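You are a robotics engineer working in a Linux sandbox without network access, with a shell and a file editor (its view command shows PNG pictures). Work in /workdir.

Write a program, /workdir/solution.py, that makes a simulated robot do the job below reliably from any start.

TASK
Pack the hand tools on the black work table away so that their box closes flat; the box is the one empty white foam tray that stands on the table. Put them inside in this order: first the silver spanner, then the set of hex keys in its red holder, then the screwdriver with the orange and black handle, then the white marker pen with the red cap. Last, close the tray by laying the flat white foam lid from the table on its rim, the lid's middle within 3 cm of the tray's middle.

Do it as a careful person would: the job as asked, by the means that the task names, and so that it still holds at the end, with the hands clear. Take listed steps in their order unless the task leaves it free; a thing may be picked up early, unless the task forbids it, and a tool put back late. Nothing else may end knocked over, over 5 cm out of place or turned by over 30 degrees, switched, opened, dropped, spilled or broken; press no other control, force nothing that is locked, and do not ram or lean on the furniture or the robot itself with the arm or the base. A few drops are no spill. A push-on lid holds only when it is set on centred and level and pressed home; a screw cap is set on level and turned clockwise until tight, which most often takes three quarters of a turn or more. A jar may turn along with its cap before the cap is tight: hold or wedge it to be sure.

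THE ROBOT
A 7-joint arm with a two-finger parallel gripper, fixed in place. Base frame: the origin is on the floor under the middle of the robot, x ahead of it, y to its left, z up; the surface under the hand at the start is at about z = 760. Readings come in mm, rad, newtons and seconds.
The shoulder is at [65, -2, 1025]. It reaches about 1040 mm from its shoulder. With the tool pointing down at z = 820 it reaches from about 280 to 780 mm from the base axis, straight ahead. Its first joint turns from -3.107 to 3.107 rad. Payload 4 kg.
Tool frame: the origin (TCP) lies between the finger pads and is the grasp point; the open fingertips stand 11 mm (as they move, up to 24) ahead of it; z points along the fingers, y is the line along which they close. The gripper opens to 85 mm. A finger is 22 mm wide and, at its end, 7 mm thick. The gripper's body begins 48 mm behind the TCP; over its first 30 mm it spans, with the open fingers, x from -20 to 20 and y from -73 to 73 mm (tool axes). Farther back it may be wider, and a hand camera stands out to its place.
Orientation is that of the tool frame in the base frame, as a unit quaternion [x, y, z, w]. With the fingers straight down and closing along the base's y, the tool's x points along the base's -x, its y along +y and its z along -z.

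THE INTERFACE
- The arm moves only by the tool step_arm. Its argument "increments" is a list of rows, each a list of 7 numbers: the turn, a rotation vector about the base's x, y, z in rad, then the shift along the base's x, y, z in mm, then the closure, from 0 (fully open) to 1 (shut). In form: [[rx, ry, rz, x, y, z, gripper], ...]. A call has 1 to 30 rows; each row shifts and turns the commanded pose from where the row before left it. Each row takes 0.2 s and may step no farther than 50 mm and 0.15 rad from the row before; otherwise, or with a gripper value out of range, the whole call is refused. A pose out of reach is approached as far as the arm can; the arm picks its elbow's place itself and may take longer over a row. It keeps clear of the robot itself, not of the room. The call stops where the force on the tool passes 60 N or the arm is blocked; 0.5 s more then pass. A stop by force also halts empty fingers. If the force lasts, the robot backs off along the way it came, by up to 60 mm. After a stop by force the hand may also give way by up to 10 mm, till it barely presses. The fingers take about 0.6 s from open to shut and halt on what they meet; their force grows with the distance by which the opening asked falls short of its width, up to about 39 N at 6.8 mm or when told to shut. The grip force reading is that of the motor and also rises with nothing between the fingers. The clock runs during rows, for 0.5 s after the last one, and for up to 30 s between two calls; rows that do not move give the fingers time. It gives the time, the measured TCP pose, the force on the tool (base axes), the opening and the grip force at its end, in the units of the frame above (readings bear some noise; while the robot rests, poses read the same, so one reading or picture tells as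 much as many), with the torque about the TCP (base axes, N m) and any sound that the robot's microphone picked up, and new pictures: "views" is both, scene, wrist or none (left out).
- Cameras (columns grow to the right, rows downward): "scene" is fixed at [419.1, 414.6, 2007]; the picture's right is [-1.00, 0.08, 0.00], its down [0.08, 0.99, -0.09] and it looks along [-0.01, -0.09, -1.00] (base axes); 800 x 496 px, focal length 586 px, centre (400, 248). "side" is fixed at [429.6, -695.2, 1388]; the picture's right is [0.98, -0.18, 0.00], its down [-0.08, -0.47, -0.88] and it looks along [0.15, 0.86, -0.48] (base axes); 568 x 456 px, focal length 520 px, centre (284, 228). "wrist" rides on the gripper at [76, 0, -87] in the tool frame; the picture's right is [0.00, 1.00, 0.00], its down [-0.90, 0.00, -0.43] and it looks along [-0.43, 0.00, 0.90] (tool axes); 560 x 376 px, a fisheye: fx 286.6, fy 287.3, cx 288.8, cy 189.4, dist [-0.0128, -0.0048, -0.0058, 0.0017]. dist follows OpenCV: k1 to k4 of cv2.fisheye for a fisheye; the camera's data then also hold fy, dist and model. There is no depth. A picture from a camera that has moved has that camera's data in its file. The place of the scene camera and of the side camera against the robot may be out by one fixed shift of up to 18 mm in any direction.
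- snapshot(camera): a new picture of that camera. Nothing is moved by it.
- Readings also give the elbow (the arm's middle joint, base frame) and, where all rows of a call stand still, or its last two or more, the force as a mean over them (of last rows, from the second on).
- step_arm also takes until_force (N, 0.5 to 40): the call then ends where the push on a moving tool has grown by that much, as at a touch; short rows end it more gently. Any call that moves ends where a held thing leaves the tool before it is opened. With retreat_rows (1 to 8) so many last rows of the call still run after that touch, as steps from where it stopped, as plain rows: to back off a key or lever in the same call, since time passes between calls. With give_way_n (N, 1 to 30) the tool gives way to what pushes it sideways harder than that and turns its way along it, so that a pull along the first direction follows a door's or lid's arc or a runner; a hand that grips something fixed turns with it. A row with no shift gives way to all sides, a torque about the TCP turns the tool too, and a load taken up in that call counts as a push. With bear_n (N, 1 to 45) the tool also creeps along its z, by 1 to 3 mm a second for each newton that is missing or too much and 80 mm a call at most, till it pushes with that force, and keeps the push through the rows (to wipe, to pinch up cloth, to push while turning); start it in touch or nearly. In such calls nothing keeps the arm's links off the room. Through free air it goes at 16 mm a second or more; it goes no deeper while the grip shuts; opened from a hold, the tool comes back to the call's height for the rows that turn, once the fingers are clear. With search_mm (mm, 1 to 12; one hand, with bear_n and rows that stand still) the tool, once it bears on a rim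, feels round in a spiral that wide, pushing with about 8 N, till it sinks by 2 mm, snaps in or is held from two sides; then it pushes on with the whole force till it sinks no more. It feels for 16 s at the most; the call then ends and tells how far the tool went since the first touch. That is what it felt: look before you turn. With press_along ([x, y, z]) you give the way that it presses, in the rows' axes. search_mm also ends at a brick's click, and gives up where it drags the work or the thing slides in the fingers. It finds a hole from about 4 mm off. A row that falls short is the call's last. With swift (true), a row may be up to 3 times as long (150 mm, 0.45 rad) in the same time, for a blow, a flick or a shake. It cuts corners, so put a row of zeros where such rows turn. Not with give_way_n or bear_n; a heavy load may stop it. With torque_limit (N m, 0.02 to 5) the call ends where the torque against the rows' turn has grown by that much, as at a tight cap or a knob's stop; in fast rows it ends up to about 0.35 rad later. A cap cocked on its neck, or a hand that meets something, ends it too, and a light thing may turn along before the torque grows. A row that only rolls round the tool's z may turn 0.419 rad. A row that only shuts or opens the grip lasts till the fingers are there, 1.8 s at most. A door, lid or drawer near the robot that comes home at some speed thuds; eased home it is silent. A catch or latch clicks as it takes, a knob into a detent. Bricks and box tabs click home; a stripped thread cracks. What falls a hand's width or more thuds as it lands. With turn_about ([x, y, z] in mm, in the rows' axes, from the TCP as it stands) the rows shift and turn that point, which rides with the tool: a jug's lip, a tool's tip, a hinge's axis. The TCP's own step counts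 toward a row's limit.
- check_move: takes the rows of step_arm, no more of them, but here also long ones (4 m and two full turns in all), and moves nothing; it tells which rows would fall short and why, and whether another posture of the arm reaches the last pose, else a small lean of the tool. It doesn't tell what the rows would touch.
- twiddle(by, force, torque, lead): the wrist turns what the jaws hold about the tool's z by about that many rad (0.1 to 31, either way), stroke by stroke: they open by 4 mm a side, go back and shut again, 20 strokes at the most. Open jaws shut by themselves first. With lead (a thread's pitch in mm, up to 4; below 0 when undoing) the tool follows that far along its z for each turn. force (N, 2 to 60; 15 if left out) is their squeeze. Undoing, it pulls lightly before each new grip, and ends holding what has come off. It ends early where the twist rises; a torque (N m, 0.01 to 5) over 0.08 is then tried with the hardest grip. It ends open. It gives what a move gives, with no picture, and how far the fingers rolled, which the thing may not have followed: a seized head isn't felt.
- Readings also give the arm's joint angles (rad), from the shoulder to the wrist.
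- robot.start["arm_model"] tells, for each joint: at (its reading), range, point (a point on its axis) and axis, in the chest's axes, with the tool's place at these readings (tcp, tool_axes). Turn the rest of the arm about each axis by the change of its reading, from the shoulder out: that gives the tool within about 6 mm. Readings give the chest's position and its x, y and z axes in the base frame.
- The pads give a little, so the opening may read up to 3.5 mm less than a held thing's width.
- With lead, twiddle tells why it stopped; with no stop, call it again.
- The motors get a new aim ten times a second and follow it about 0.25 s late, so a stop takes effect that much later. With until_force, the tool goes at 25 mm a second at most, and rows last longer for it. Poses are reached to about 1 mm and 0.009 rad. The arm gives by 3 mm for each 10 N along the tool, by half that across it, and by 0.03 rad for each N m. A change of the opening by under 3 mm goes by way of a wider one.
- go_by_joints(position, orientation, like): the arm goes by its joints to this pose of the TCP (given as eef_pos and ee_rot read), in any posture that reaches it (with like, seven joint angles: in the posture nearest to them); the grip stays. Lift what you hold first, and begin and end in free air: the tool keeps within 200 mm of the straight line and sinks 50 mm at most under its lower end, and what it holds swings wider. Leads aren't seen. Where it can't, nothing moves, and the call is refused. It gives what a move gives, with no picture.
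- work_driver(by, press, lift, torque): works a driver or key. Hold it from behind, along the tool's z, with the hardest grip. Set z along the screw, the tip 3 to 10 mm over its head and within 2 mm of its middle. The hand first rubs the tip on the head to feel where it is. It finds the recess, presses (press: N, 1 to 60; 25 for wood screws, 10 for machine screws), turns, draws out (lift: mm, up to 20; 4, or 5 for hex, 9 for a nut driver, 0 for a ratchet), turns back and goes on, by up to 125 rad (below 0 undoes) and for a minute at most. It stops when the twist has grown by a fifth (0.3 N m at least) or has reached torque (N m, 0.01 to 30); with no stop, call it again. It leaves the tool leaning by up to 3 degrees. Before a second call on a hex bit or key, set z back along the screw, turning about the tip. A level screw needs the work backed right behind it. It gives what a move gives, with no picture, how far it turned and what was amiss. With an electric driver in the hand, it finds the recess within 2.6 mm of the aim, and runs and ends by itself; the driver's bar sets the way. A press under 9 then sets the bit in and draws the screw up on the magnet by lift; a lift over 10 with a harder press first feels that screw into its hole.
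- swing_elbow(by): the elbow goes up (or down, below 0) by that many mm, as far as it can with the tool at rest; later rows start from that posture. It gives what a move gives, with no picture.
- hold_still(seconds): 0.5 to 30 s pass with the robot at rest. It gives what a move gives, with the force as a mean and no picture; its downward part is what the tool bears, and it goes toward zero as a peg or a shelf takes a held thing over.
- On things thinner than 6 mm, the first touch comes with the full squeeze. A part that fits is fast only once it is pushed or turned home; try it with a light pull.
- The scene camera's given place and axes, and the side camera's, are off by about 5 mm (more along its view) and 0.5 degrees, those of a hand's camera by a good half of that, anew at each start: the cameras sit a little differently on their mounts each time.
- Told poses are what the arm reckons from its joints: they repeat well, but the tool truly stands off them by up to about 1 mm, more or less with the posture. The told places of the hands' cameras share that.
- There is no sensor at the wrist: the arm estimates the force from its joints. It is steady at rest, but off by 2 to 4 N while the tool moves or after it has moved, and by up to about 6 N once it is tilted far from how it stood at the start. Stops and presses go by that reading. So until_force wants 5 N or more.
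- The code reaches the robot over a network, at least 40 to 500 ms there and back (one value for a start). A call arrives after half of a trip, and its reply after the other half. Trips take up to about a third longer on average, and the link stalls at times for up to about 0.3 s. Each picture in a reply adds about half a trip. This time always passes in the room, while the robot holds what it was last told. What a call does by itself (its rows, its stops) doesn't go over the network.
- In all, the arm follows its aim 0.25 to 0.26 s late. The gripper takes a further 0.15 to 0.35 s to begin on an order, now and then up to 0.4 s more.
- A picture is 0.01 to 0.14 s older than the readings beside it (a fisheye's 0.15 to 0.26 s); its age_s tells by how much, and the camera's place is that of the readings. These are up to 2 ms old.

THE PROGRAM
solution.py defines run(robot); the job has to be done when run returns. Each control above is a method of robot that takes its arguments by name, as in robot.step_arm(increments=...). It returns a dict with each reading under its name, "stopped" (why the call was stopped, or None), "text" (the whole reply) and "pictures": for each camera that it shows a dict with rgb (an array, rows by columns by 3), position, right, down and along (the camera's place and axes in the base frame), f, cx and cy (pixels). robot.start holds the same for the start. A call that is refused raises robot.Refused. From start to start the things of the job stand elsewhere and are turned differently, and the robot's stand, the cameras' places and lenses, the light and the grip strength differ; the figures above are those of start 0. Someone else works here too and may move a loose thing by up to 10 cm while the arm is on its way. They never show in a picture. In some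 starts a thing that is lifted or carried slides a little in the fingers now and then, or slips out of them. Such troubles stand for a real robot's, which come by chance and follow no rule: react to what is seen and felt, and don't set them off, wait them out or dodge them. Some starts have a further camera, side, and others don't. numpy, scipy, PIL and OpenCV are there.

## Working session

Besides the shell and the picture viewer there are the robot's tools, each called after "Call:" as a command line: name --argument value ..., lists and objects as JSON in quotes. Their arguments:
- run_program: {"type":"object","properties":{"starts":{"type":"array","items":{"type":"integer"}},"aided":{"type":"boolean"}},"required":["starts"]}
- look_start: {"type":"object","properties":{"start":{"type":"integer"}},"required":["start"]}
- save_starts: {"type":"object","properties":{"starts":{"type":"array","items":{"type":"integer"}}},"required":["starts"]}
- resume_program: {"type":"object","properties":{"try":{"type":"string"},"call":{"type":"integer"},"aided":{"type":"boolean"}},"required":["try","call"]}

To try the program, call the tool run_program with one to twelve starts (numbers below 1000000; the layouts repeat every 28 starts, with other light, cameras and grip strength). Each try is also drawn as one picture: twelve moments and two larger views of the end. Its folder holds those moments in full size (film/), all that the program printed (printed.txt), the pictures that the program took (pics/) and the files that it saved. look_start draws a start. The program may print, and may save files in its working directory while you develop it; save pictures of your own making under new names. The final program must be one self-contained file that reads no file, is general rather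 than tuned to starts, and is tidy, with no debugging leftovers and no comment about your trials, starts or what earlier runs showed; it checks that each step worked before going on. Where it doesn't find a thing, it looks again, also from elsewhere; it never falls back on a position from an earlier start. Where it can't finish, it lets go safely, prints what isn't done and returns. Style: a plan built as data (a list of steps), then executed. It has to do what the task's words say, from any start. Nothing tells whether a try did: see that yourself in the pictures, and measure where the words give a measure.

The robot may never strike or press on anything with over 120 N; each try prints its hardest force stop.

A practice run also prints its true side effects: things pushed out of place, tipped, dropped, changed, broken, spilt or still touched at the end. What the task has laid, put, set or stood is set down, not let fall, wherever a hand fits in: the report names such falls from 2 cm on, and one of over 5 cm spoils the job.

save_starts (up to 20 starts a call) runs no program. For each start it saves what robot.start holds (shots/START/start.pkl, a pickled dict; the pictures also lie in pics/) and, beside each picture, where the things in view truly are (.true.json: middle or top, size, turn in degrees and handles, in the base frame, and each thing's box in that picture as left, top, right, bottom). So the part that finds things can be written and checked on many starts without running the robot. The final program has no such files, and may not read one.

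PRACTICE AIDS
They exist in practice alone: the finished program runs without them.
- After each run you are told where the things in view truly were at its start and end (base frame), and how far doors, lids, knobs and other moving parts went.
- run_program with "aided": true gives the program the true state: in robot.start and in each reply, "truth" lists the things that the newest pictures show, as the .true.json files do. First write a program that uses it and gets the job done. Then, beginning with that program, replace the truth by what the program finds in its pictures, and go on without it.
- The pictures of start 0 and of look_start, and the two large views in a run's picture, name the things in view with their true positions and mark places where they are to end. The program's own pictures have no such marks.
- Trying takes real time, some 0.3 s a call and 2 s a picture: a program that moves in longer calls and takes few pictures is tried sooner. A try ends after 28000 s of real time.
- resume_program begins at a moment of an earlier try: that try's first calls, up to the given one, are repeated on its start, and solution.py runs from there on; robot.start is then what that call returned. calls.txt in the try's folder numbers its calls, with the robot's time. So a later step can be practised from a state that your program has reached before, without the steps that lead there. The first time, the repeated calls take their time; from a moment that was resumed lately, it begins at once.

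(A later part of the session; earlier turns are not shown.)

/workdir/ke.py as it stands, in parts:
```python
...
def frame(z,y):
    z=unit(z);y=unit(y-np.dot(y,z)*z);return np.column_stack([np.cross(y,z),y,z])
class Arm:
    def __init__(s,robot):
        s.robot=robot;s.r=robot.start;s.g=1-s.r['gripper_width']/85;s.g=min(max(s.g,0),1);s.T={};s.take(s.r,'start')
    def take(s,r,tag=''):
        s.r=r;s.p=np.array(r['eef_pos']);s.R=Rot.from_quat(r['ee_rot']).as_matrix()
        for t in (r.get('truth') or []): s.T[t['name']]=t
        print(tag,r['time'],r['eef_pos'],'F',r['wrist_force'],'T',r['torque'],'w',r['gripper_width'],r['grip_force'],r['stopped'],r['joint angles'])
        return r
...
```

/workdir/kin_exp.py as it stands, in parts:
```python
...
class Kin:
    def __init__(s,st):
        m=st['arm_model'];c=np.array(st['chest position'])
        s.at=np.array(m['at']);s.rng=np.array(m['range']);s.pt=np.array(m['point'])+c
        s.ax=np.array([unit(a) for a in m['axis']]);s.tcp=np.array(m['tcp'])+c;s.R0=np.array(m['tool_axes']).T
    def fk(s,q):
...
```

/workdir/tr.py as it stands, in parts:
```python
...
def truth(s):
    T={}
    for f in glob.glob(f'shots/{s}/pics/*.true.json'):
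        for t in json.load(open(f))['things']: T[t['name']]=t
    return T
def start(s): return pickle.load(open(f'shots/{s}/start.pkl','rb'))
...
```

View /workdir/v/a.png

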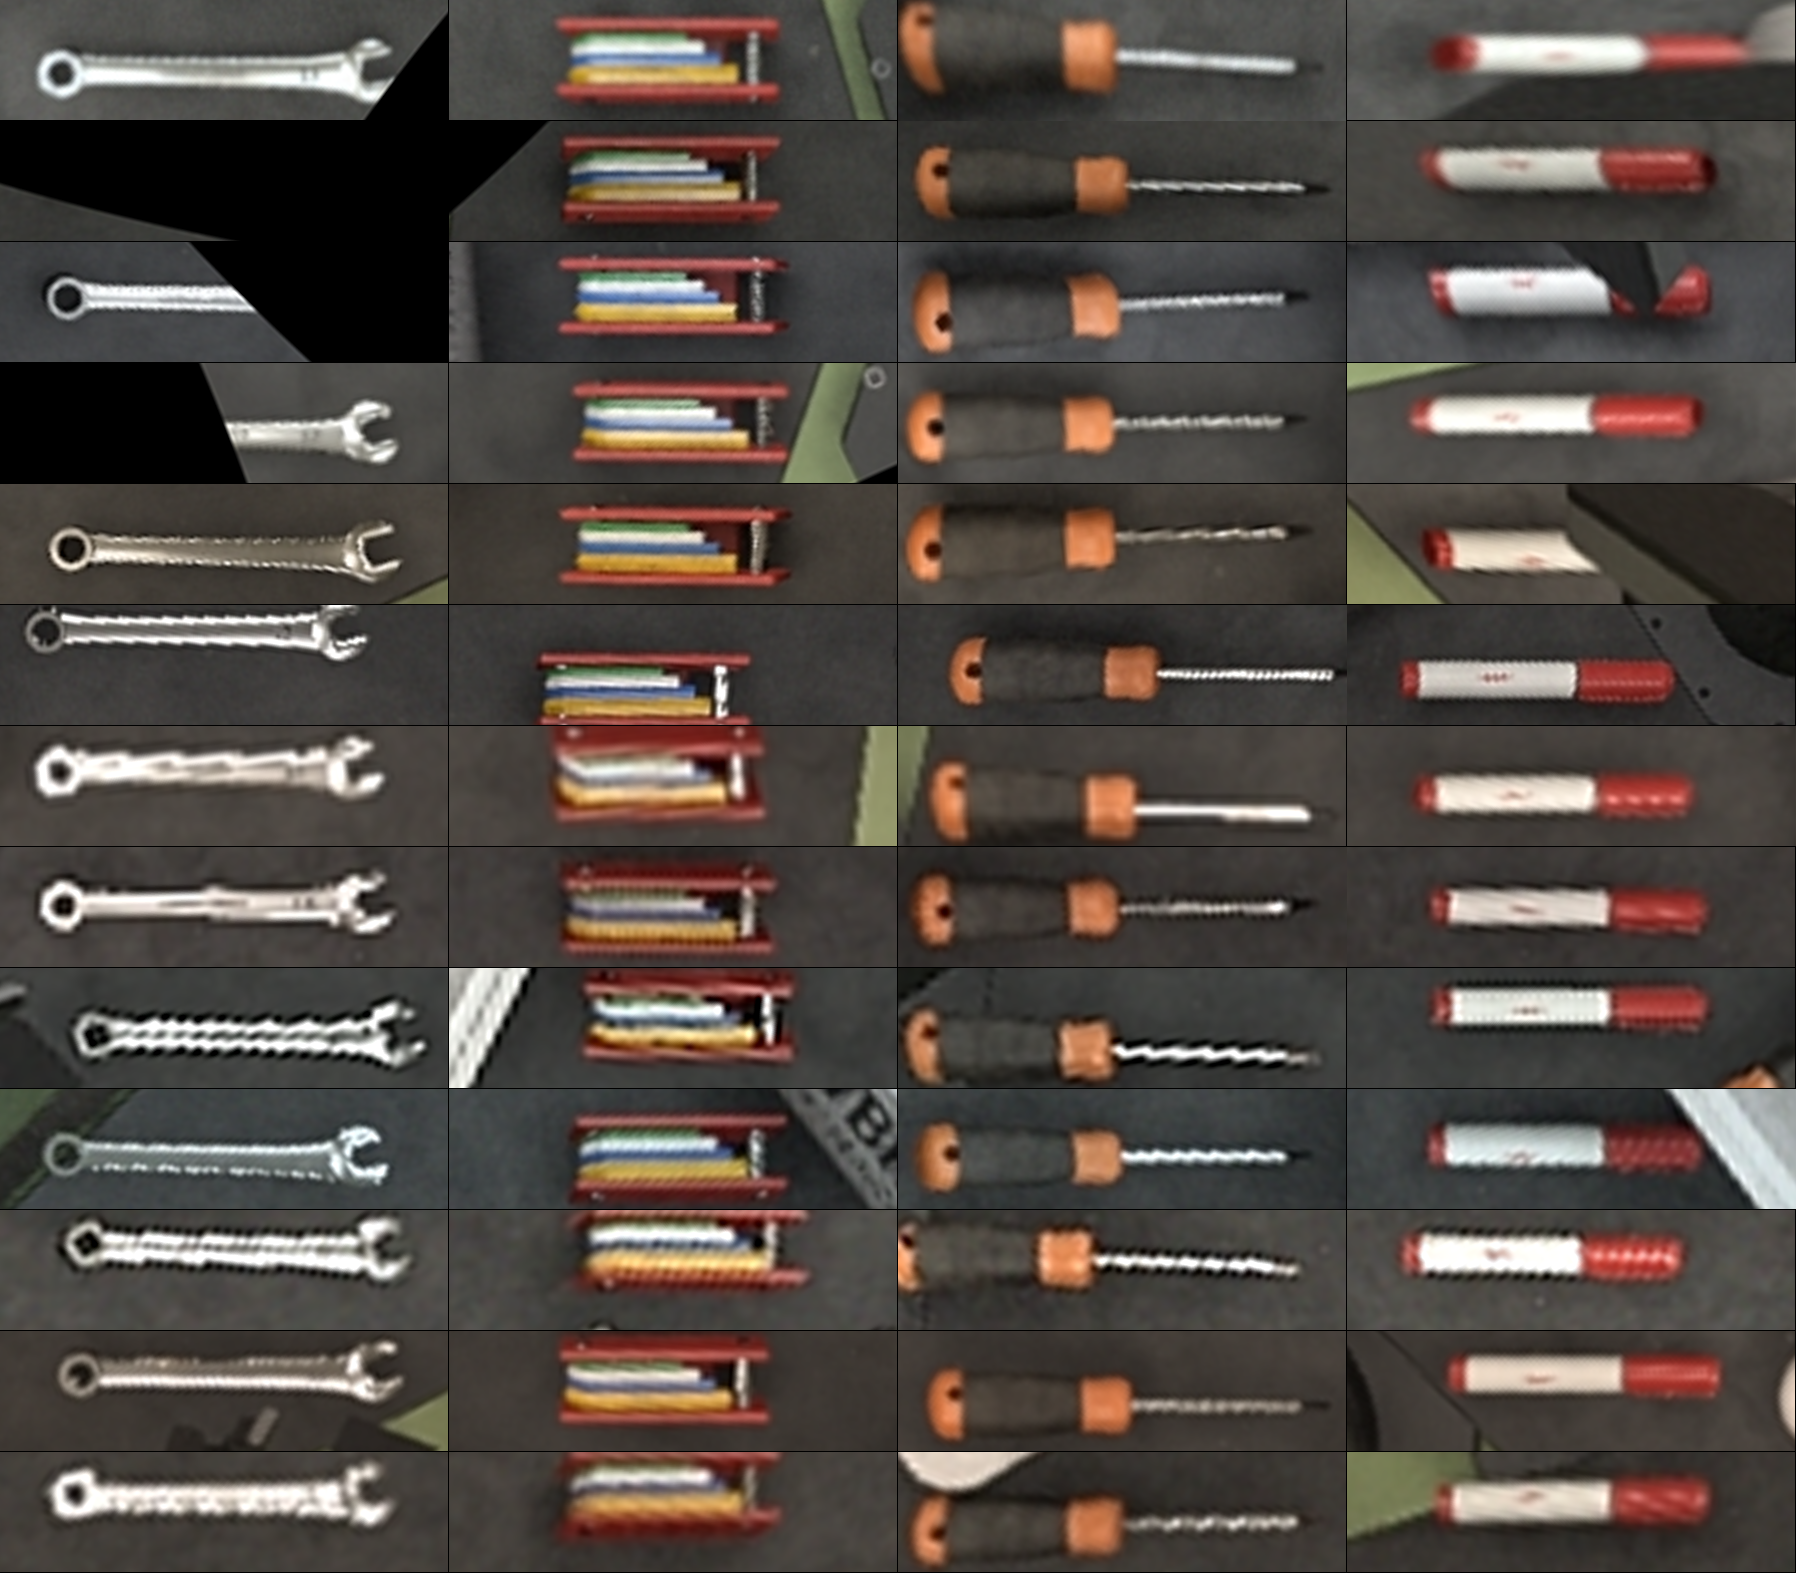

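```bash
cd /workdir; mkdir -p src; cat > src/a_head.py <<'E'
"""Pack four hand tools into the foam tray, in order, and close it with the foam lid.

The tools are found by their colours, taken from above and set down side by side on the
tray's floor.  The lid is wider than the gripper opens, so it is slid over the table's edge,
pinched from the side, laid on the rim and slid to the middle.

Lengths are in mm and angles in rad, in the base frame.  A "place" is (x, y, yaw).
"""
import itertools
from dataclasses import dataclass
from functools import cached_property

import cv2
import numpy as np
from scipy import ndimage, optimize
from scipy.spatial.transform import Rotation

UP = np.array([0.0, 0.0, 1.0])
TABLE_Z = 760.0
FOAM_HALF = np.array([200.0, 137.5])    # outline of both the tray and the lid
FOAM_CORNER = 27.0
HOLLOW_HALF = np.array([164.0, 101.5])  # the tray's inside
HOLLOW_CORNER = 20.0
TRAY_FLOOR = 21.0                       # heights above the table
TRAY_LEDGE = 100.0
TRAY_RIM = 110.0
LID_THICK = 26.0
FULL_OPEN = 85.0


class Setback(Exception):
    """A step did not work out; it may be tried again after a fresh look."""


@dataclass(frozen=True)
class Tool:
    """A hand tool in its own frame: x along it, the origin at its middle."""
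    name: str
    blocks: tuple       # its shape, as (x from, x to, half width, height)
    grip_x: float       # where it is gripped, near its centre of mass
    grip_width: float
    looks: tuple        # (colour class, patches), a patch being (x from, x to, y from, y to)

    @property
    def height(self):
        return max(block[3] for block in self.blocks)


def both_sides(x0, x1, y0, y1):
    return (x0, x1, y0, y1), (x0, x1, -y1, -y0)


SPANNER = Tool(
    "spanner", ((-89, 60, 11, 9), (60, 89, 16, 9)), 3.0, 14.0,
    (("pale", ((-62, -22, -5, 5),)), ("pale", ((-20, 20, -6, 6),)), ("pale", ((22, 58, -7, 7),)),
     ("pale", both_sides(64, 82, 5, 12)), ("pale", both_sides(-84, -70, 6, 9)),
     ("ground", both_sides(-60, 52, 12, 18)), ("ground", ((93, 103, -10, 10),)),
     ("ground", ((-103, -93, -8, 8),))))
HEX_KEYS = Tool(
    "hex key set", ((-53, 53, 18, 28),), 0.0, 36.0,
    (("red", ((-50, 0, 13, 17),)), ("red", ((0, 50, 13, 17),)),
     ("red", ((-50, 0, -17, -13),)), ("red", ((0, 50, -17, -13),)),
     ("not red", both_sides(-50, 50, 23, 35)), ("not red", ((57, 69, -17, 17), (-69, -57, -17, 17)))))
SCREWDRIVER = Tool(
    "screwdriver", ((-103, 0, 17, 31), (0, 102, 4, 19)), -50.0, 31.0,
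    (("orange", ((-99, -89, -11, 11),)), ("orange", ((-24, -4, -12, 12),)),
     ("black", ((-82, -31, -10, 10),)), ("pale", ((6, 80, -1, 1),)),
     ("not orange", both_sides(-24, -4, 17, 23) + both_sides(-99, -89, 19, 25)),
     ("ground", both_sides(8, 80, 8, 12))))
MARKER = Tool(
    "marker pen", ((-68, 68, 10, 19),), 0.0, 18.0,
    (("red", ((20, 42, -7, 7),)), ("red", ((42, 64, -7, 7),)),
     ("white", ((-58, -22, -7, 7),)), ("white", ((-22, 14, -7, 7),)),
     ("not red", both_sides(20, 64, 13, 21) + ((71, 79, -8, 8),)),
     ("ground", both_sides(-58, 14, 13, 19))))
TOOLS = (SPANNER, HEX_KEYS, SCREWDRIVER, MARKER)


# ---------------------------------------------------------------- geometry

def wrap(angle, period=2 * np.pi):
    return (angle + period / 2) % period - period / 2


def ramp(value, low, high):
    return np.clip((value - low) / (high - low), 0.0, 1.0)


def heading(angle):
    return np.stack([np.cos(angle), np.sin(angle)], -1)


def at_height(xy, z):
    xy = np.asarray(xy, float)
    return np.concatenate([xy, np.broadcast_to(z, xy.shape[:-1])[..., None]], -1)


def turn(axis, angle):
    """Rotation matrices about one axis, for an angle or an array of angles."""
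    x, y, z = axis
    cross = np.array([[0, -z, y], [z, 0, -x], [-y, x, 0]], float)
    angle = np.asarray(angle, float)[..., None, None]
    return np.eye(3) + np.sin(angle) * cross + (1 - np.cos(angle)) * (cross @ cross)


def spin(xy, angle):
    xy = np.asarray(xy, float)
    c, s = np.cos(angle), np.sin(angle)
    return np.stack([c * xy[..., 0] - s * xy[..., 1], s * xy[..., 0] + c * xy[..., 1]], -1)


def to_world(place, xy):
    return spin(xy, place[..., 2]) + place[..., :2]


def to_local(place, xy):
    return spin(xy - place[..., :2], -place[..., 2])


def lattice(*axes):
    """Every combination of the given values, one to a row."""
    return np.stack(np.meshgrid(*axes, indexing="ij"), -1).reshape(-1, len(axes)).astype(float)


def spread(low, high, step):
    return np.linspace(low, high, int(np.ceil(abs(high - low) / step)) + 1)


def outside(xy, half, corner=0.0):
    """Signed distance from a rounded rectangle about the origin."""
    over = np.abs(xy) - (np.asarray(half) - corner)
    x, y = over[..., 0], over[..., 1]
    return np.hypot(np.maximum(x, 0), np.maximum(y, 0)) + np.minimum(np.maximum(x, y), 0) - corner


def foam_outline(step):
    """Points round the foam's outline, and the outward normals there."""
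    a, b = FOAM_HALF - FOAM_CORNER
    cores, angles = [], []
    for side, (depth, half) in enumerate([(a, b), (b, a), (a, b), (b, a)]):
        angle = side * np.pi / 2
        along = spread(-half, half, step)
        bend = spread(0, np.pi / 2, step / FOAM_CORNER)[1:-1]
        cores += [spin(lattice([depth], along), angle), spin([depth, half], angle + 0 * bend)]
        angles += [angle + 0 * along, angle + bend]
    normals = heading(np.concatenate(angles))
    return np.concatenate(cores) + FOAM_CORNER * normals, normals


def fingertip(width):
    """How far the fingertips stand ahead of the TCP at an opening."""
    return 11.0 + 0.925 * (np.sqrt(57.15 ** 2 - (width / 2 - 4.9) ** 2) - 43.0)


def hand_boxes(width):
    """The hand as boxes in the tool frame, (x from, x to, y from, y to, z from, z to)."""
    y, tip = width / 2, fingertip(width)
    finger = [(-11, 11, y, y + 8, tip - 18, tip), (-11, 11, y, y + 15, tip - 40, tip - 18),
              (-19, 19, y, y + 24, tip - 50, tip - 40), (-20, 20, y / 2, y + 32, tip - 66, tip - 50),
              (-20, 20, 0, 73, -100, tip - 66 - 0.3 * (FULL_OPEN - width))]
    other = [(x0, x1, -y1, -y0, z0, z1) for x0, x1, y0, y1, z0, z1 in finger]
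    body = [(-56, 40, -38, 38, -140, -75), (62, 102, -16, 16, -120, -79), (-47, 82, -47, 47, -200, -135)]
    return finger + other, body


def hand_points(width):
    """Corners and edge points of the hand's boxes, in the tool frame."""
    fingers, body = hand_boxes(width)
    return np.concatenate([lattice(spread(x0, x1, 45), spread(y0, y1, 50), spread(z0, z1, 45))
                           for x0, x1, y0, y1, z0, z1 in fingers + body])


E
cat > src/b_kin.py <<'E'
# ---------------------------------------------------------------- the arm's model

class Kinematics:
    """Forward and inverse kinematics, for many postures at once (one to a row)."""

    def __init__(self, start):
        model, chest = start["arm_model"], np.array(start["chest position"])
        self.at = np.array(model["at"])
        self.low, self.high = np.array(model["range"]).T
        self.points = np.array(model["point"]) + chest
        self.axes = np.array([np.array(axis) / np.linalg.norm(axis) for axis in model["axis"]])
        self.tcp = np.array(model["tcp"]) + chest
        self.tool = Rotation.from_matrix(np.array(model["tool_axes"]).T).as_matrix()
        self.shoulder = np.append(self.points[0, :2], self.points[1, 2])
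        self.upper_arm, self.forearm, self.hand = np.linalg.norm(
            np.diff([*self.points[[1, 3, 5]], self.tcp], axis=0), axis=1)

    def forward(self, joints):
        """The TCP, the tool's axes, and a point on each joint's axis with its direction."""
        rot, shift = np.tile(np.eye(3), (len(joints), 1, 1)), np.zeros((len(joints), 3))
        points, axes = [], []
        for point, axis, angle in zip(self.points, self.axes, (joints - self.at).T):
            points.append(rot @ point + shift)
            axes.append(rot @ axis)
            rot = rot @ turn(axis, angle)
            shift = points[-1] - rot @ point
        return rot @ self.tcp + shift, rot @ self.tool, np.stack(points, 1), np.stack(axes, 1)

    def solve(self, joints, pos, rot, rounds=4):
        """The nearest postures that reach the poses, and the miss before the last round."""
        for _ in range(rounds):
            tcp, tool, points, axes = self.forward(joints)
            twist = 0.5 * np.cross(tool, rot, axis=-2).sum(-1)
            error = np.concatenate([(pos - tcp) / 300, twist], -1)
            jacobian = np.concatenate([np.cross(axes, tcp[:, None] - points) / 300, axes], -1)
            damped = jacobian.swapaxes(1, 2) @ jacobian + 1e-3 * np.eye(6)
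            joints = joints + np.clip((jacobian @ np.linalg.solve(damped, error[..., None]))[..., 0], -0.3, 0.3)
        return joints, 300 * np.abs(error).max(-1)

    def wrist(self, pos, rot):
        return pos - self.hand * rot[..., 2]

    def stretch(self, pos, rot):
        """The distance from the shoulder to the wrist at a pose."""
        return np.linalg.norm(self.wrist(pos, rot) - self.shoulder, axis=-1)

    def polar(self, pos):
        """Bearing and distance from the first joint's axis."""
        x, y = pos[..., 0] - self.shoulder[0], pos[..., 1] - self.shoulder[1]
        return np.arctan2(y, x), np.hypot(x, y)

    def posture(self, pos, rot, swivel=0.0, bend=1.0):
        """Postures for poses: the elbow is swivelled from the top, the wrist bent either way."""
        def zyz(m, sign):
            return (np.arctan2(sign * m[:, 1, 2], sign * m[:, 0, 2]), sign * np.arccos(np.clip(m[:, 2, 2], -1, 1)),
                    np.arctan2(sign * m[:, 2, 1], -sign * m[:, 2, 0]))

        a, b = self.upper_arm, self.forearm
        line = self.wrist(pos, rot) - self.shoulder
        length = np.linalg.norm(line, axis=-1)
        c = np.clip(length, a - b + 1, a + b - 1)
        elbow = np.arccos((c * c - a * a - b * b) / (2 * a * b))
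        lean = np.arccos(line[:, 2] / length) - np.arccos((c * c + a * a - b * b) / (2 * a * c))
        upper = (Rotation.from_rotvec(line * (swivel / length)[:, None]).as_matrix()
                 @ turn(UP, np.arctan2(line[:, 1], line[:, 0])) @ turn((0, 1, 0), lean))
        q1, q2, q3 = zyz(upper, np.where((lean < 0) & (swivel == 0), -1.0, 1.0))
        q5, q6, q7 = zyz((upper @ turn((0, 1, 0), elbow)).swapaxes(1, 2) @ rot @ turn(UP, np.pi), bend)
        return self.solve(np.stack([q1, q2, -q3, elbow, -q5, q6, -q7], -1), pos, rot, 6)

    def margin(self, joints):
        """How far the postures stay from the joints' ends."""
        return np.minimum(joints - self.low, self.high - joints).min(-1)


E
cat > src/c_vis.py <<'E'
# ---------------------------------------------------------------- seeing

class View:
    """One picture with its camera, and the robot's pose when it was taken."""

    def __init__(self, picture, reading, kinematics):
        self.camera, self.reading, self.kinematics = picture, reading, kinematics
        self.eye = np.array(picture["position"], float)
        self.on_hand = picture.get("model") == "fisheye"

    def project(self, points):
        cam = self.camera
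        x, y, z = ((points - self.eye) @ np.array(cam[axis]) for axis in ("right", "down", "along"))
        if self.on_hand:
            radius = np.hypot(x, y) + 1e-9
            angle = np.minimum(np.arctan2(radius, z), 1.6)
            scale = angle * np.polyval([*cam["dist"][::-1], 1.0], angle ** 2) / radius
        else:
            scale = 1 / np.maximum(z, 1.0)
        return np.stack([cam["cx"] + cam["f"] * scale * x, cam["cy"] + cam.get("fy", cam["f"]) * scale * y], -1)

    def sample(self, image, points):
        """The image's values where a two-dimensional array of base-frame points shows."""
        return cv2.remap(image, self.project(points).astype(np.float32), None, cv2.INTER_LINEAR)

    @cached_property
    def colour(self):
        """The picture with its colour cast taken out."""
        rgb = self.camera["rgb"].astype(np.float32) + 1
        pixels = rgb[::4, ::4].reshape(-1, 3)
        tints = np.log(pixels[(pixels.min(1) > 30) & (pixels.max(1) < 250)])
        tints -= tints.mean(1, keepdims=True)
        cast = np.zeros(3, np.float32)
        for width in (0.2, 0.12, 0.08):
            near = np.linalg.norm(tints - cast, axis=1) < width
            if near.any():
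                cast = np.median(tints[near], 0)
        return rgb / np.exp(cast)

    @cached_property
    def grey(self):
        return self.colour.mean(2)

    @cached_property
    def clear(self):
        """One where the picture shows the room, zero where the robot or the lens's rim hides it."""
        mask = np.ones(self.grey.shape, np.uint8)
        pos, rot = np.array(self.reading["eef_pos"]), Rotation.from_quat(self.reading["ee_rot"]).as_matrix()
        fingers, body = hand_boxes(self.reading["gripper_width"])
        pad = np.array([-1, 1]) * (2 if self.on_hand else 22)
        shapes = [lattice(*(np.reshape(box, (3, 2)) + pad)) @ rot.T + pos
                  for box in (fingers if self.on_hand else fingers + body)]
        if self.on_hand:
            rows, columns = np.indices(mask.shape)
            mask[np.hypot(columns - mask.shape[1] / 2, rows - mask.shape[0] / 2) > 0.5 * mask.shape[1]] = 0
        else:
            joints = self.kinematics.forward(np.array([self.reading["joint angles"]]))[2][0]
            chain = [joints[0] - 150 * UP, *joints[[1, 3, 5, 6]]]
            ball = lattice(*[[-1, -0.4, 0.4, 1]] * 3)
            ball *= 72 / np.linalg.norm(ball, axis=1, keepdims=True)
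            shapes += [np.concatenate([a + ball, b + ball]) for a, b in zip(chain, chain[1:])]
        for shape in shapes:
            corners = np.clip(self.project(shape), -5000, 5000).astype(np.int32)
            cv2.fillConvexPoly(mask, cv2.convexHull(corners), 0)
        return mask.astype(np.float32)

    @cached_property
    def greyness(self):
        smooth = cv2.GaussianBlur(self.colour, (0, 0), 0.7)
        return smooth.min(2) / smooth.max(2)

    @cached_property
    def white(self):
        level = cv2.threshold(np.clip(self.colour.min(2), 0, 255).astype(np.uint8), 0, 255, cv2.THRESH_OTSU)[0]
        level = np.clip(level, 110, 135)
        return (ramp(self.grey, level - 20, level + 20) * ramp(self.greyness, 0.7, 0.8)).astype(np.float32)

    @cached_property
    def green(self):
        r, g, b = cv2.split(cv2.GaussianBlur(self.colour, (0, 0), 0.8))
        return (ramp(g / b, 1.12, 1.3) * ramp(g / r, 0.97, 1.04)).astype(np.float32)


class TopView:
    """A square of a view, redrawn as seen from above at one height, with its colour classes."""

    def __init__(self, view, centre, half, z, step, on_foam=False):
        self.view, self.step, self.on_foam = view, step, on_foam
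        self.origin = np.asarray(centre[:2]) - half
        line = np.arange(0, 2 * half, step)
        self.xy = lattice(line, line).reshape(len(line), len(line), 2) + self.origin
        self.points = at_height(self.xy, z)
        self.clear = self.draw(view.clear)

    def draw(self, image):
        return self.view.sample(image, self.points)

    @cached_property
    def classes(self):
        view = self.view
        r, g, b = cv2.split(self.draw(view.colour) + 1)
        grey = (r + g + b) / 3
        ground = cv2.medianBlur(np.clip(grey, 1, 255).astype(np.uint8), int(35 / self.step) * 2 + 1)
        warm = ramp((r - b) / r, 0.25, 0.45) * ramp(r - b, 15, 35)
        hue = (g - b) / np.maximum(r - b, 1)
        red = warm * ramp(hue, 0.24, 0.14)
        orange = warm * ramp(hue, 0.16, 0.26) * ramp(hue, 0.62, 0.52)
        if self.on_foam:
            stands_out = ramp(np.abs(np.log(grey / ground)), 0.06, 0.16)
        else:
            stands_out = ramp(grey / np.minimum(ground, 115), 1.15, 1.5)
        pale = stands_out * ramp(self.draw(view.greyness), 0.6, 0.75) * (1 - self.draw(view.green))
        white = self.draw(view.white)
        found = {"red": red, "orange": orange, "pale": pale, "white": white, "black": (1 - white) * (1 - warm)}
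        found = {name: image * self.clear for name, image in found.items()}
        return {**found, "not red": 1 - found["red"], "not orange": 1 - found["orange"], "ground": 1 - found["pale"]}

    def read(self, image, xy, order=0):
        cells = np.moveaxis((xy - self.origin) / self.step, -1, 0)
        return ndimage.map_coordinates(image, cells, order=order, mode="constant")

    def match(self, parts, places, order=0):
        """How well a pattern of (image, points) fits at each place, from 0 to 1."""
        shares = [self.read(image, to_world(places[:, None], points), order).mean(1) for image, points in parts]
        return np.exp(np.log(np.array(shares) + 1e-3).mean(0))

    def best_match(self, parts, places):
        """The best place for a pattern, polished, and its fit; weak places are weeded out part by part."""
        for image, points in parts:
            few = points[::max(1, len(points) // 7)]
            places = places[self.read(image, to_world(places[:, None], few)).mean(1) > 0.08]
        if not len(places):
            return None, 0.0
        best = places[np.argmax(self.match([(image, points[::3]) for image, points in parts], places))]
        smooth = [(cv2.GaussianBlur(image, (0, 0), 1.2), points) for image, points in parts]
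        for size in (2, 1, 1, 0.5, 0.25):
            near = best + size * lattice(*[[0, -1, 1]] * 3) * [self.step, self.step, 0.02]
            best = near[np.argmax(self.match(smooth, near, 1))]
        return best, self.match(parts, best[None], 1)[0]


def find_tool(top, tool, allowed):
    """The place of a tool in a top view, among the points that `allowed` admits, and its fit."""
    parts = [(top.classes[colour],
              np.concatenate([lattice(spread(x0, x1, 4), spread(y0, y1, 2.5)) for x0, x1, y0, y1 in patches]))
             for colour, patches in tool.looks]
    image, points = parts[0]
    skip = max(1, round(3 / top.step))
    seeds = top.xy[::skip, ::skip][cv2.blur(image, (3, 3))[::skip, ::skip] > 0.3]
    seeds = seeds[allowed(seeds)]
    yaws = np.radians(np.arange(0, 360, 4))
    middles = seeds[:, None] - spin(points.mean(0), yaws)
    return top.best_match(parts, at_height(middles, yaws).reshape(-1, 3))


def find_foam(view, z, centre, half, avoid=None):
    """The rough place of a foam outline at height z, and its fit."""
    top = TopView(view, centre, half + 250, z, 6.0)
    white = top.draw(view.white)
    within = white * top.clear + 0.45 * (1 - top.clear)
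    around = (1 - white) * top.clear + 0.45 * (1 - top.clear)
    points, normals = foam_outline(18)
    parts = [(within, points - 9 * normals), (around, points + 12 * normals),
             (within, lattice(spread(-170, 170, 40), spread(-110, 110, 40)))]
    seeds = top.xy[::2, ::2][cv2.blur(white * top.clear, (35, 35))[::2, ::2] > 0.4]
    seeds = seeds[np.linalg.norm(seeds - centre[:2], axis=1) < half]
    if avoid is not None:
        seeds = seeds[np.linalg.norm(seeds - avoid[:2], axis=1) > 230]
    yaws = np.radians(np.arange(0, 180, 5))
    return top.best_match(parts, np.column_stack([np.repeat(seeds, len(yaws), 0), np.tile(yaws, len(seeds))]))


def relief(view, place, z):
    """How uneven the shading inside a foam outline is: low on the flat lid, high in the open tray."""
    xs, ys = spread(-180, 180, 5), spread(-118, 118, 5)
    points = at_height(to_world(place, lattice(xs, ys)), z).reshape(len(xs), len(ys), 3)
    grey = cv2.GaussianBlur(np.log(view.sample(view.grey, points) + 1), (0, 0), 1)
    seen = cv2.erode(view.sample(view.clear, points), np.ones((9, 9))) > 0.99
    slope = np.hypot(*np.gradient(grey))
    return float(np.percentile(slope[seen], 80)) if seen.any() else 0.0


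def trace_outline(view, place, top_z, foot_z, reach):
    """Where white gives way to dark near a foam outline: points, their heights and normals."""
    points, normals = foam_outline(8)
    points, normals = to_world(place, points), spin(normals, place[2])
    side_shows = ((view.eye[:2] - points) * normals).sum(1) > 0
    heights = np.where(side_shows, foot_z, top_z)
    offsets = np.arange(-reach - 6, reach + 6, 0.5)
    lines = at_height(points[:, None] + normals[:, None] * offsets[:, None], heights[:, None])
    grey, white = view.sample(view.colour.min(2), lines), view.sample(view.white, lines)
    fall = -ndimage.gaussian_filter1d(grey, 3, axis=1, order=1)[:, 12:-12] * (1.05 - white[:, 24:])
    index = fall.argmax(1)
    rows = np.arange(len(points))
    clear = ndimage.minimum_filter1d(view.sample(view.clear, lines), 21, axis=1) > 0.99
    found = clear[rows, index + 12] & (grey[rows, index] > 1.3 * grey[rows, index + 24])
    in_sight = clear[:, len(offsets) // 2]
    return (points + normals * offsets[index + 12, None])[found], side_shows[found], in_sight.sum()


def fit_foam(view, place, top_z, foot_z):
    """A foam outline's exact place, and the share of its visible length that bears this out."""
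    for reach, slack in ((24, 4.0), (12, 2.0), (7, 1.0)):
        points, side_shows, in_sight = trace_outline(view, place, top_z, foot_z, reach)
        if len(points) < 25:
            return place, 0.0
        weight = np.where(side_shows, 0.3, 1.0)
        guess = place

        def misses(trial):
            return np.append(weight * outside(to_local(trial, points), FOAM_HALF, FOAM_CORNER), 0.02 * (trial - guess))

        place = optimize.least_squares(misses, guess, loss="cauchy", f_scale=slack, x_scale=[1, 1, 0.01]).x
    return place, float((np.abs(misses(place)[:-3]) < 3.5).sum() / max(in_sight, 50))


def edge_points(view, edge, reach):
    """Points where the green floor gives way to the black table, near a guessed edge."""
    along, across = spread(-700, 1000, 10), np.arange(-reach - 15, reach + 15, 1.0)
    xy = to_world(edge, lattice(along, across)).reshape(len(along), len(across), 2)
    floor = view.sample(view.green * view.clear, at_height(xy, TABLE_Z))
    table = view.sample((1 - view.green) * (1 - view.white) * view.clear, at_height(xy, TABLE_Z))
    fit = (ndimage.uniform_filter1d(floor, 13, axis=1)[:, :-14] * ndimage.uniform_filter1d(table, 13, axis=1)[:, 14:])
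    points = xy[np.arange(len(along)), fit.argmax(1) + 7]
    return points[fit.max(1) > 0.55]


def find_edge(view, towards):
    """The table's near edge, roughly: a place on it whose x runs along it and whose y points across the table."""
    top = TopView(view, (0.0, 0.0), 1300, TABLE_Z, 6.0)
    floor = top.draw(view.green * view.clear)
    table = top.draw((1 - view.green) * view.clear)
    bearing, distance = lattice(towards + np.radians(np.arange(-50, 50, 1.0)), np.arange(180, 560, 8)).T
    along = spread(-800, 1000, 20)
    parts = [(floor, lattice(along, [-12])), (table, lattice(along, [12, 120]))]
    places = at_height(heading(bearing) * distance[:, None], bearing - np.pi / 2)
    return places[np.argmax(top.match(parts, places))]


def fit_edge(points, edge):
    """The straight edge through most of the points, or None where they don't bear one out."""
    along, across = to_local(edge, points).T
    slope, offset = lattice(np.arange(-0.08, 0.08, 0.004), np.arange(-150, 150, 2)).T
    agree = np.abs(across - slope[:, None] * along - offset[:, None]) < 6
    chosen = agree[agree.sum(1).argmax()]
    if chosen.sum() < 20 or np.ptp(along[chosen]) < 300:
        return None
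    slope, offset = np.polyfit(along[chosen], across[chosen], 1)
    return np.append(to_world(edge, np.array([0, offset])), edge[2] + np.arctan(slope))


E
cat src/[abc]*.py > sol_v.py; cat > t2.py <<'E'
from sol_v import *;from tr import *;import time,sys
np.set_printoptions(precision=1,suppress=True)
N={'spanner':'spanner','hex key set':'hex key set','screwdriver':'cross screwdriver','marker pen':'marker pen'}
def err(p,t,per=360):
    if p is None: return 'NONE'
    c=t.get('centre',t.get('top'));return '%3d %3d %3d'%(p[0]-c[0],p[1]-c[1],wrap(np.degrees(p[2])-t['yaw'],per))
for s in range(40):
    d=start(s);T=truth(s);k=Kinematics(d);v=View(d['pictures']['scene'],d,k);t0=time.time()
    a,fa=find_foam(v,820,np.zeros(2),1100);b,fb=find_foam(v,820,np.zeros(2),1100,a)
    ra,rb=relief(v,a,820),relief(v,b,820)
    if ra<rb:a,b,ra,rb=b,a,rb,ra
    a,_=find_foam(v,860,a,80);b,_=find_foam(v,785,b,80)
    a,fa=fit_foam(v,a,860,765);b,fb=fit_foam(v,b,784,762)
    e=find_edge(v,np.arctan2(a[1],a[0]))
    o=f"{s:2d} T {err(a,T['tray near'],180)} {fa:.2f} {ra:.3f} L {err(b,T['foam lid'],180)} {fb:.2f} {rb:.3f} E {np.hypot(*e[:2]):.0f} {np.degrees(e[2]):.0f}"
    top=TopView(v,(350,200),750,772,2.5)
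    for t in TOOLS:
        p,f=find_tool(top,t,lambda xy:(to_local(e,xy)[:,1]>-60)&(np.hypot(*xy.T)<950)&(outside(to_local(a,xy),FOAM_HALF)>0)&(outside(to_local(b,xy),FOAM_HALF)>0))
        o+=f" | {err(p,T[N[t.name]],180 if t is HEX_KEYS else 360)} {f:.2f}"
    print(o,'%.1fs'%(time.time()-t0))
E
python3 t2.py
```

```text
 0 T   0  -4   0 1.00 0.040 L   5   1   0 0.98 0.004 E 332 -46 | 586  22 -100 0.79 | 345 -173   0 0.34 |   3  -4   0 0.99 |   8  -2   0 0.98 1.5s
 1 T   9  -4   0 1.00 0.032 L   7   1   0 0.49 0.004 E 364 -45 |  15  -2   0 0.98 |   4   3   0 0.54 |  11   0  -1 0.95 |   7   1   0 0.98 1.8s
 2 T   4 -13   0 1.00 0.036 L  11 -12   0 1.00 0.004 E 340 -44 | 639  44  46 0.78 |   8 -13   0 0.61 |  10 -13   0 0.99 |  10 -15   0 0.98 1.8s
 3 T  -6   0   0 0.81 0.032 L -10  16   0 0.98 0.006 E 356 -45 |   0   4   0 0.92 |  -3   5   0 0.70 |  -3   4   0 0.98 |  -8   4   0 0.96 1.4s
 4 T  -7  -8   0 0.76 0.037 L  -4   4   0 0.86 0.005 E 340 -45 | 586 142  35 0.80 |  -5  -5   0 0.74 | -30 169 -35 0.33 |  -9   0   0 0.98 1.6s
 5 T   3   0   0 0.79 0.031 L  -5  18   0 0.75 0.004 E 364 -46 |  13   4  -1 0.89 |  20   7   0 0.66 |   2   7   0 0.97 |   3  13   0 0.98 1.7s
 6 T  15   8   0 1.00 0.039 L  11  14   0 0.99 0.005 E 372 -45 |  22   9   0 0.90 |  16   9   0 0.80 |  13   9  -1 0.89 |  13  10   0 0.97 1.1s
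 7 T  -5  -2   0 0.96 0.032 L -20   9   0 0.68 0.004 E 356 -45 |   3   5   0 0.96 |  -2   6   0 0.69 |  -5  11  -1 0.99 |  -4   7  -1 0.98 1.5s
 8 T  -1  -7   0 0.79 0.040 L  -5  -1   0 0.71 0.005 E 396 -45 |   3 -11   0 0.88 |   0  -9   0 0.78 | NONE 0.00 | -386 301  92 0.48 1.0s
 9 T   6   0   0 1.00 0.037 L   9   7   0 0.83 0.005 E 356 -45 |  15  -2   0 0.89 |   4   0   0 0.72 |   7  -1   0 0.96 |   8  -1   0 0.97 1.5s
10 T  -2  -7   0 0.82 0.033 L  -2   2   0 0.98 0.004 E 348 -45 |   4  -5   0 0.91 |  -3  -6   0 0.68 |  -3  -7   0 0.94 |   3  -2   0 0.98 2.3s
11 T  -3   5   0 0.91 0.037 L -11  18   0 0.96 0.005 E 308 -45 | 523 118 -33 0.81 |  12  38   0 0.57 |  -7  10  -1 0.98 |  -7  10   0 0.98 1.4s
12 T   1  -2   0 0.56 0.039 L   0   6   0 0.69 0.006 E 356 -45 |   8  -4   0 0.85 |  19  26  -4 0.41 |   6  -2   2 0.88 |   2   2   0 0.97 1.3s
13 T   2   1   0 1.00 0.033 L  -1   6   0 0.98 0.004 E 356 -45 |   5   2   0 0.95 |  -1   4   0 0.54 |   0   1   0 0.97 |   0   0  -1 0.97 1.8s
14 T   8   5   0 1.00 0.032 L   3   9   0 0.96 0.004 E 364 8 |  13   9   0 0.91 |   3   0   0 0.58 | NONE 0.00 | -378 248  25 0.57 1.3s
15 T  -7   7   0 0.99 0.027 L  -7   7   0 0.84 0.002 E 396 -45 |  -6   6   0 0.95 | -21  15   0 0.42 |  -8   5  -1 0.97 |  -9   3   0 0.98 2.8s
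16 T  -7   6   0 1.00 0.030 L -10  12   0 0.80 0.004 E 300 -44 | 551 173 -25 0.80 |   5  10  -1 0.41 |  -8   8   0 0.97 |  -2   8   0 0.98 1.6s
17 T -14   0   0 1.00 0.040 L -15   6   0 0.99 0.004 E 364 -70 | 485 -548 -113 0.79 | -15  -4   0 0.75 | -14   0   0 0.91 | -16  -2   0 0.98 1.4s
18 T   1   4   0 0.49 0.040 L   0  17   0 0.68 0.004 E 364 -45 | 540 -106 -77 0.81 |   4   2   0 0.72 |   7   3   0 0.99 |   8   9   0 0.98 1.4s
19 T   8   0   0 1.00 0.031 L   8   7   0 1.00 0.004 E 364 -45 |  16   1   0 0.97 |  -7  -7   1 0.53 |  10   1   0 0.98 |   8   5   0 0.97 1.9s
20 T  -4  -9   0 0.99 0.028 L  -3  -7   0 0.95 0.003 E 340 -45 | 727 -457  90 0.76 |  -1  -7   0 0.43 |   0  -6   0 0.97 |  -3 -10   0 0.97 1.7s
21 T   7   5   0 1.00 0.035 L  10  13   0 1.00 0.005 E 412 -45 |  12   3   0 0.89 |  10   4   0 0.76 |   8   4   0 0.98 |  12   3   0 0.98 1.1s
22 T  -2  -5   0 1.00 0.029 L   0   3   0 0.79 0.005 E 300 -45 |   3  -5   0 0.91 |  -5  -3   1 0.65 |  -1   0   0 0.97 |   3  -3   0 0.98 1.7s
23 T   0  -5   0 1.00 0.036 L   1  -5   0 1.00 0.004 E 340 -45 |   2  -8   0 0.89 |  -3  -9   0 0.74 |  -3  -8   0 0.96 |   0  -6   0 0.98 1.6s
24 T  -8  -5   0 0.96 0.029 L  -7   5   0 0.80 0.005 E 396 -45 |   4  -9 -179 0.94 |  -7  -8   0 0.62 |  -7  -2   1 0.98 |  -5   0   0 0.97 1.7s
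25 T  -3  -3   0 1.00 0.035 L  -8  -1   0 1.00 0.004 E 300 -45 |   1   3   0 0.89 | 318 -136 -50 0.35 |  -9   0  -2 0.98 |  -5   0   0 0.98 1.8s
26 T  -2   1   0 1.01 0.037 L  -4   7   0 0.99 0.006 E 356 -45 |   2   3   0 0.82 |  -4   0  -1 0.77 |  -6   3   0 0.72 |  82  23 162 0.69 1.6s
27 T   4 -11   0 0.99 0.034 L   2  -5   0 0.83 0.004 E 300 -46 | 361 299 -170 0.80 |   1 -10   1 0.58 |   4 -11  -1 0.97 |   2 -11   0 0.97 2.8s
28 T  -1   6   0 1.00 0.036 L  -2   9   0 0.99 0.004 E 332 -47 |   0   5   0 0.95 |  29  27  -3 0.36 |  -2   6   0 0.99 |   0   6   0 0.98 1.5s
29 T -17  -8   0 0.99 0.035 L -16 -10   0 1.00 0.003 E 332 -45 | -253 371 114 0.78 | -25 -11   0 0.69 | -22 -16   0 0.98 | -19  -9   0 0.98 1.8s
30 T  10   9   0 0.69 0.040 L   8  18   0 0.98 0.005 E 372 -45 | 253 245 -142 0.89 |  12   7   0 0.82 |  10   9   0 0.95 |  15   7   0 0.97 1.2s
31 T   2  -4   0 1.00 0.032 L   1   1   0 1.00 0.003 E 356 -45 |   6  -3   0 0.91 |   3  -3   0 0.75 |   4  -3   0 0.99 |   1  -4   0 0.97 1.4s
32 T   0  -5   0 0.99 0.035 L   1  -6   0 0.99 0.004 E 324 -45 |   3  -8 179 0.85 |   3  -3   0 0.71 |   4  -1   0 0.99 |  -2  -1   0 0.98 1.8s
33 T  -2 -10   0 0.99 0.024 L  -4  -7   0 0.52 0.003 E 348 -46 |   3 -12   0 0.91 |  16  -7  -2 0.67 |   0  -5   0 0.97 |  -1  -3   0 0.98 1.7s
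34 T -17  -3   0 1.00 0.034 L -19   3   0 0.99 0.004 E 340 -45 | -16  -4   1 0.93 | -20  -3   0 0.70 | -20  -5   0 0.97 | -21  -4   0 0.97 1.6s
35 T  -6  12   0 1.00 0.029 L  -3  21   0 0.79 0.005 E 356 -44 |  -3  11   2 0.93 |   9 -10   8 0.59 |  -5  14  -1 0.95 |   0  14   0 0.99 1.9s
36 T -10  -5   0 1.00 0.029 L -14  -9   0 1.00 0.003 E 388 -45 |  -8  -4  -1 0.91 | -31  16  -1 0.52 | -291 330  89 0.32 | -12  -4  -1 0.97 3.5s
37 T   1  -5   0 1.01 0.038 L   3  -6   0 1.00 0.004 E 348 -45 |   3  -6   0 0.88 |   0  -5   0 0.78 |   0  -8   0 0.96 |   0  -8   0 0.98 1.7s
38 T   6   3   0 0.52 0.035 L  -1  21   0 0.94 0.004 E 364 -45 |  11   9   1 0.95 |   3   9   0 0.68 |   2   8   0 0.98 |   8  13   0 0.97 1.9s
39 T  -5 -13   0 1.00 0.035 L -12 -10   0 0.99 0.004 E 292 -45 |  -2 -11   0 0.94 |  -6 -10  -1 0.72 |  -7 -10   0 0.98 |  -8 -10  -2 0.94 2.1s
```

```bash
cd /workdir; cat > src/d_arm.py <<'E'
# ---------------------------------------------------------------- moving

FINGERS_DOWN = np.diag([1.0, -1.0, -1.0])
CAMERA_ON_TOOL = np.array([76.0, 0.0, -87.0])
SIGHT_ON_TOOL = np.array([-0.3, 0.0, 0.954])    # a line of sight that passes clear of the fingers
TRAVEL_Z = TABLE_Z + TRAY_RIM + 60


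def downward(yaw, pitch=0.0):
    """Fingers down with the tool's x along yaw, then leant towards that x by pitch."""
    return turn(UP, yaw) @ turn((0, -1, 0), pitch) @ FINGERS_DOWN


def blend(first, second, share):
    return Rotation.from_rotvec(share * Rotation.from_matrix(second @ first.T).as_rotvec()).as_matrix() @ first


def angle_between(first, second):
    return Rotation.from_matrix(second @ first.T).magnitude()


class Arm:
    """Moves of the real arm, each checked against its readings."""

    def __init__(self, robot):
        self.robot = robot
        self.model = Kinematics(robot.start)
        self.opening = min(robot.start["gripper_width"], FULL_OPEN)
        self.note(robot.start)

    def note(self, reading):
        self.reading = reading
        self.pos = np.array(reading["eef_pos"], float)
        self.rot = Rotation.from_quat(reading["ee_rot"]).as_matrix()
        self.joints = np.array(reading["joint angles"], float)
        self.width = reading["gripper_width"]

    def view(self, camera):
        if camera == "wrist":
            self.send([[0.0] * 6])
        return View(self.robot.snapshot(camera=camera)["pictures"][camera], self.reading, self.model)

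    def send(self, rows, **options):
        """Run rows of turns and shifts at the present opening; tells whether they were stopped."""
        closure = float(np.clip(1 - self.opening / FULL_OPEN, 0, 1))
        for first in range(0, len(rows), 30):
            batch = [[*map(float, row), closure] for row in rows[first:first + 30]]
            self.note(self.robot.step_arm(increments=batch, **options))
            if self.reading["stopped"]:
                return True
            if "out of reach" in self.reading["text"]:
                break
        return False

    def rows(self, path, step, turn_step=0.12):
        rows, pos, rot = [], self.pos, self.rot
        for next_pos, next_rot in path:
            twist, shift = Rotation.from_matrix(next_rot @ rot.T).as_rotvec(), next_pos - pos
            count = int(max(np.linalg.norm(shift) / step, np.linalg.norm(twist) / turn_step)) + 1
            rows += [np.append(twist, shift) / count] * count
            pos, rot = next_pos, next_rot
        return rows

    def is_at(self, pos, rot):
        return np.linalg.norm(pos - self.pos) < 7 and angle_between(self.rot, rot) < 0.05

    def follow(self, path, step=40.0):
        if self.send(self.rows(path, step)):
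            raise Setback(f"a move was cut short ({self.reading['stopped']})")
        if not self.is_at(*path[-1]):
            self.send([[0.0] * 6] * 2)
            if not self.is_at(*path[-1]):
                raise Setback("a move fell short")

    def move(self, pos, rot=None, step=40.0):
        self.follow([(pos, self.rot if rot is None else rot)], step)

    def feel(self, pos, rot, force=7.0, step=3.0):
        """Go slowly towards a pose; tells whether something stopped the tool on the way."""
        stopped = self.send(self.rows([(pos, rot)], step), until_force=force)
        if not stopped and not self.is_at(pos, rot):
            raise Setback("a move fell short")
        return stopped

    def grip(self, opening):
        self.opening = opening
        self.send([[0.0] * 6] * 3)

    def can_follow(self, path):
        """The robot's own verdict on a path."""
        rows = [[*map(float, row), 0.5] for row in self.rows(path, 1000.0, 1.0)]
        return not self.robot.check_move(increments=rows).get("would fall short")

    def predicts_room(self, path):
        """Whether the model follows a path from the present posture with room at the joints."""
        joints = self.joints[None]
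        for pos, rot in path:
            joints, miss = self.model.solve(joints, pos, rot, 5)
            if miss[0] > 2 or self.model.margin(joints)[0] < 0.05:
                return False
        return True

    def arc(self, pos, rot):
        """A path round the base to a pose; the tool turns the way that keeps the last joint in range."""
        (bearing0, radius0), (bearing1, radius1) = self.model.polar(self.pos), self.model.polar(pos)
        yaw0, yaw1 = (bearing + wrap(np.arctan2(r[1, 0], r[0, 0]) - bearing)
                      for r, bearing in ((self.rot, bearing0), (rot, bearing1)))
        lean0, lean1 = turn(UP, -yaw0) @ self.rot, turn(UP, -yaw1) @ rot
        count = int(max(np.linalg.norm(pos - self.pos) / 33, (abs(yaw1 - yaw0) + angle_between(lean0, lean1)) / 0.11))
        path = []
        for share in np.linspace(0, 1, count + 2)[1:]:
            bearing, radius, z, yaw = (a + share * (b - a) for a, b in (
                (bearing0, bearing1), (radius0, radius1), (self.pos[2], pos[2]), (yaw0, yaw1)))
            path.append((at_height(self.model.shoulder[:2] + radius * heading(bearing), z),
                         turn(UP, yaw) @ blend(lean0, lean1, share)))
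        return path

    def rise(self, z):
        """Go up to a height, drawing in where the arm would be stretched out."""
        if self.pos[2] < z - 3:
            pos = at_height(self.pos[:2], z)
            inward = at_height(-heading(self.model.polar(self.model.wrist(pos, self.rot))[0]), 0.0)
            while self.model.stretch(pos, self.rot) > 722:
                pos = pos + 3 * inward
            self.move(pos)

    def repose(self, pos, rot, joints):
        """Go to a pose by the joints, in a given posture."""
        self.note(self.robot.go_by_joints(position=pos.tolist(), like=joints.tolist(),
                                          orientation=Rotation.from_matrix(rot).as_quat().tolist()))
        if not self.is_at(pos, rot):
            raise Setback("a move by the joints fell short")

    def travel(self, pos, rot, then=()):
        """Go above the tray's height to a pose with the fingers down, from which the path `then` can follow."""
        self.rise(TRAVEL_Z)
        path = self.arc(pos, rot)
        elbow_high = self.reading["elbow"][2] > self.model.wrist(self.pos, self.rot)[2] - 60
        if self.rot[2, 2] < -0.5 and elbow_high and self.predicts_room(path + list(then)):
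            self.follow(path)
            return
        bearing = self.model.polar(pos)[0]
        if self.rot[2, 2] > -0.5 or np.linalg.norm(pos - self.pos) > 50:
            self.rise(TRAVEL_Z + 90)
            ready = at_height(self.model.shoulder[:2] + 500 * heading(bearing), TRAVEL_Z + 110), downward(bearing, 0.2)
            self.repose(*ready, self.model.posture(ready[0][None], ready[1][None])[0][0])
        path = self.arc(pos, rot)
        if self.predicts_room(path + list(then)):
            self.follow(path)
        else:
            self.repose(pos, rot, self.model.posture(pos[None], rot[None])[0][0])

    def look_at(self, point, distance, twist=0.0):
        """A picture of a point from the hand's camera, from as nearly above it as the arm allows."""
        leans = np.radians(np.arange(-15.0, 62.0, 2.0))
        rots = turn(UP, self.model.polar(point)[0]) @ turn((0, -1, 0), leans) @ downward(twist)
        sights = rots @ SIGHT_ON_TOOL
        poses = point - distance * sights - rots @ CAMERA_ON_TOOL
        poses[:, 2] = np.maximum(poses[:, 2], TRAVEL_Z)
        joints, miss = self.model.posture(poses, rots)
        fine = (miss < 2) & (self.model.margin(joints) > 0.2) & (self.model.stretch(poses, rots) < 705)
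        if not fine.any():
            raise Setback("a thing lies beyond the arm's reach")
        best = np.argmin(np.where(fine, sights[:, 2], 1))
        self.opening = FULL_OPEN
        self.travel(poses[best], rots[best])
        return self.view("wrist")


E
cat > src/z_dev.py <<'E'


# ---- development wrapper
import sys, json
class Spy:
    def __init__(s,robot):
        s.r=robot;s.start=robot.start;s.Refused=robot.Refused;s.n=0;s.T={};s.see(robot.start)
    def see(s,r):
        for t in r.get('truth') or []:
            c=t.get('centre',t.get('top'));n=t['name'];st=(*c,t.get('yaw',0),t.get('tilt',0))
            if n in('tray near','white tray'):continue
            if n not in s.T or np.abs(np.subtract(st,s.T[n])).max()>1.5:
                s.T[n]=st;print('      TRUE',n[:12],[int(x) for x in st])
    def __getattr__(s,name):
        def f(**k):
            s.n+=1
            try: r=getattr(s.r,name)(**k)
            except s.Refused as e:
                print('  ',s.n,name,'REFUSED',e);raise
            if name=='snapshot': print('  ',s.n,'snap',k['camera'])
            elif name=='check_move': print('  ',s.n,'check',r['text'][:200])
            else:
                ex=[l[:130] for l in r['text'].split('\n') if l.split(':')[0] not in('time','eef_pos','ee_rot','wrist_force','torque','gripper_width','grip_force','joint angles','elbow','chest position','chest axes') and not l.startswith(('joints allow','stopped','mean','force, mean','wrist_force'))]
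                print('  ',s.n,name[:4],len(k.get('increments',[])),'uf' if 'until_force' in k else '',r['time'],r['eef_pos'],'F',[round(x) for x in r['wrist_force']],'w',r['gripper_width'],round(r['grip_force']),'q',' '.join('%.1f'%x for x in r['joint angles']),(r['stopped'] or '')[:70],*ex)
            s.see(r);return r
        return f
_view=Arm.view
def _v(self,camera):
    v=_view(self,camera);import pickle
    p=dict(v.camera);p['rgb']=cv2.imencode('.jpg',p['rgb'],[cv2.IMWRITE_JPEG_QUALITY,98,cv2.IMWRITE_JPEG_SAMPLING_FACTOR,0x111111])[1]
    with open('views.pkl','ab') as f: pickle.dump((self.robot.n,camera,p,{k:x for k,x in self.reading.items() if k not in('pictures','truth')},dict(self.robot.T)),f)
    return v
Arm.view=_v
_run=run
def run(robot):
    out=sys.stdout;sys.stdout=open('log.txt','w',buffering=1);np.set_printoptions(precision=2,suppress=True)
    try:_run(Spy(robot))
    finally:sys.stdout=out
E
cat > src/x_collect.py <<'E'
def run(robot):
    a=Arm(robot);T=robot.T
    a.look_at(np.array(T['rim of the white tray'][:3]),340);a.view('scene')
    a.look_at(np.array(T['foam lid'][:3]),400)
    for n in ('marker pen','cross screwdriver','hex key set','spanner'):
        a.look_at(np.array(T[n][:3])+np.random.uniform(-15,15,3)*[1,1,0],280)
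E
cat src/[abcd]*.py src/x_collect.py src/z_dev.py > solution.py
```

```text
(no output)
```

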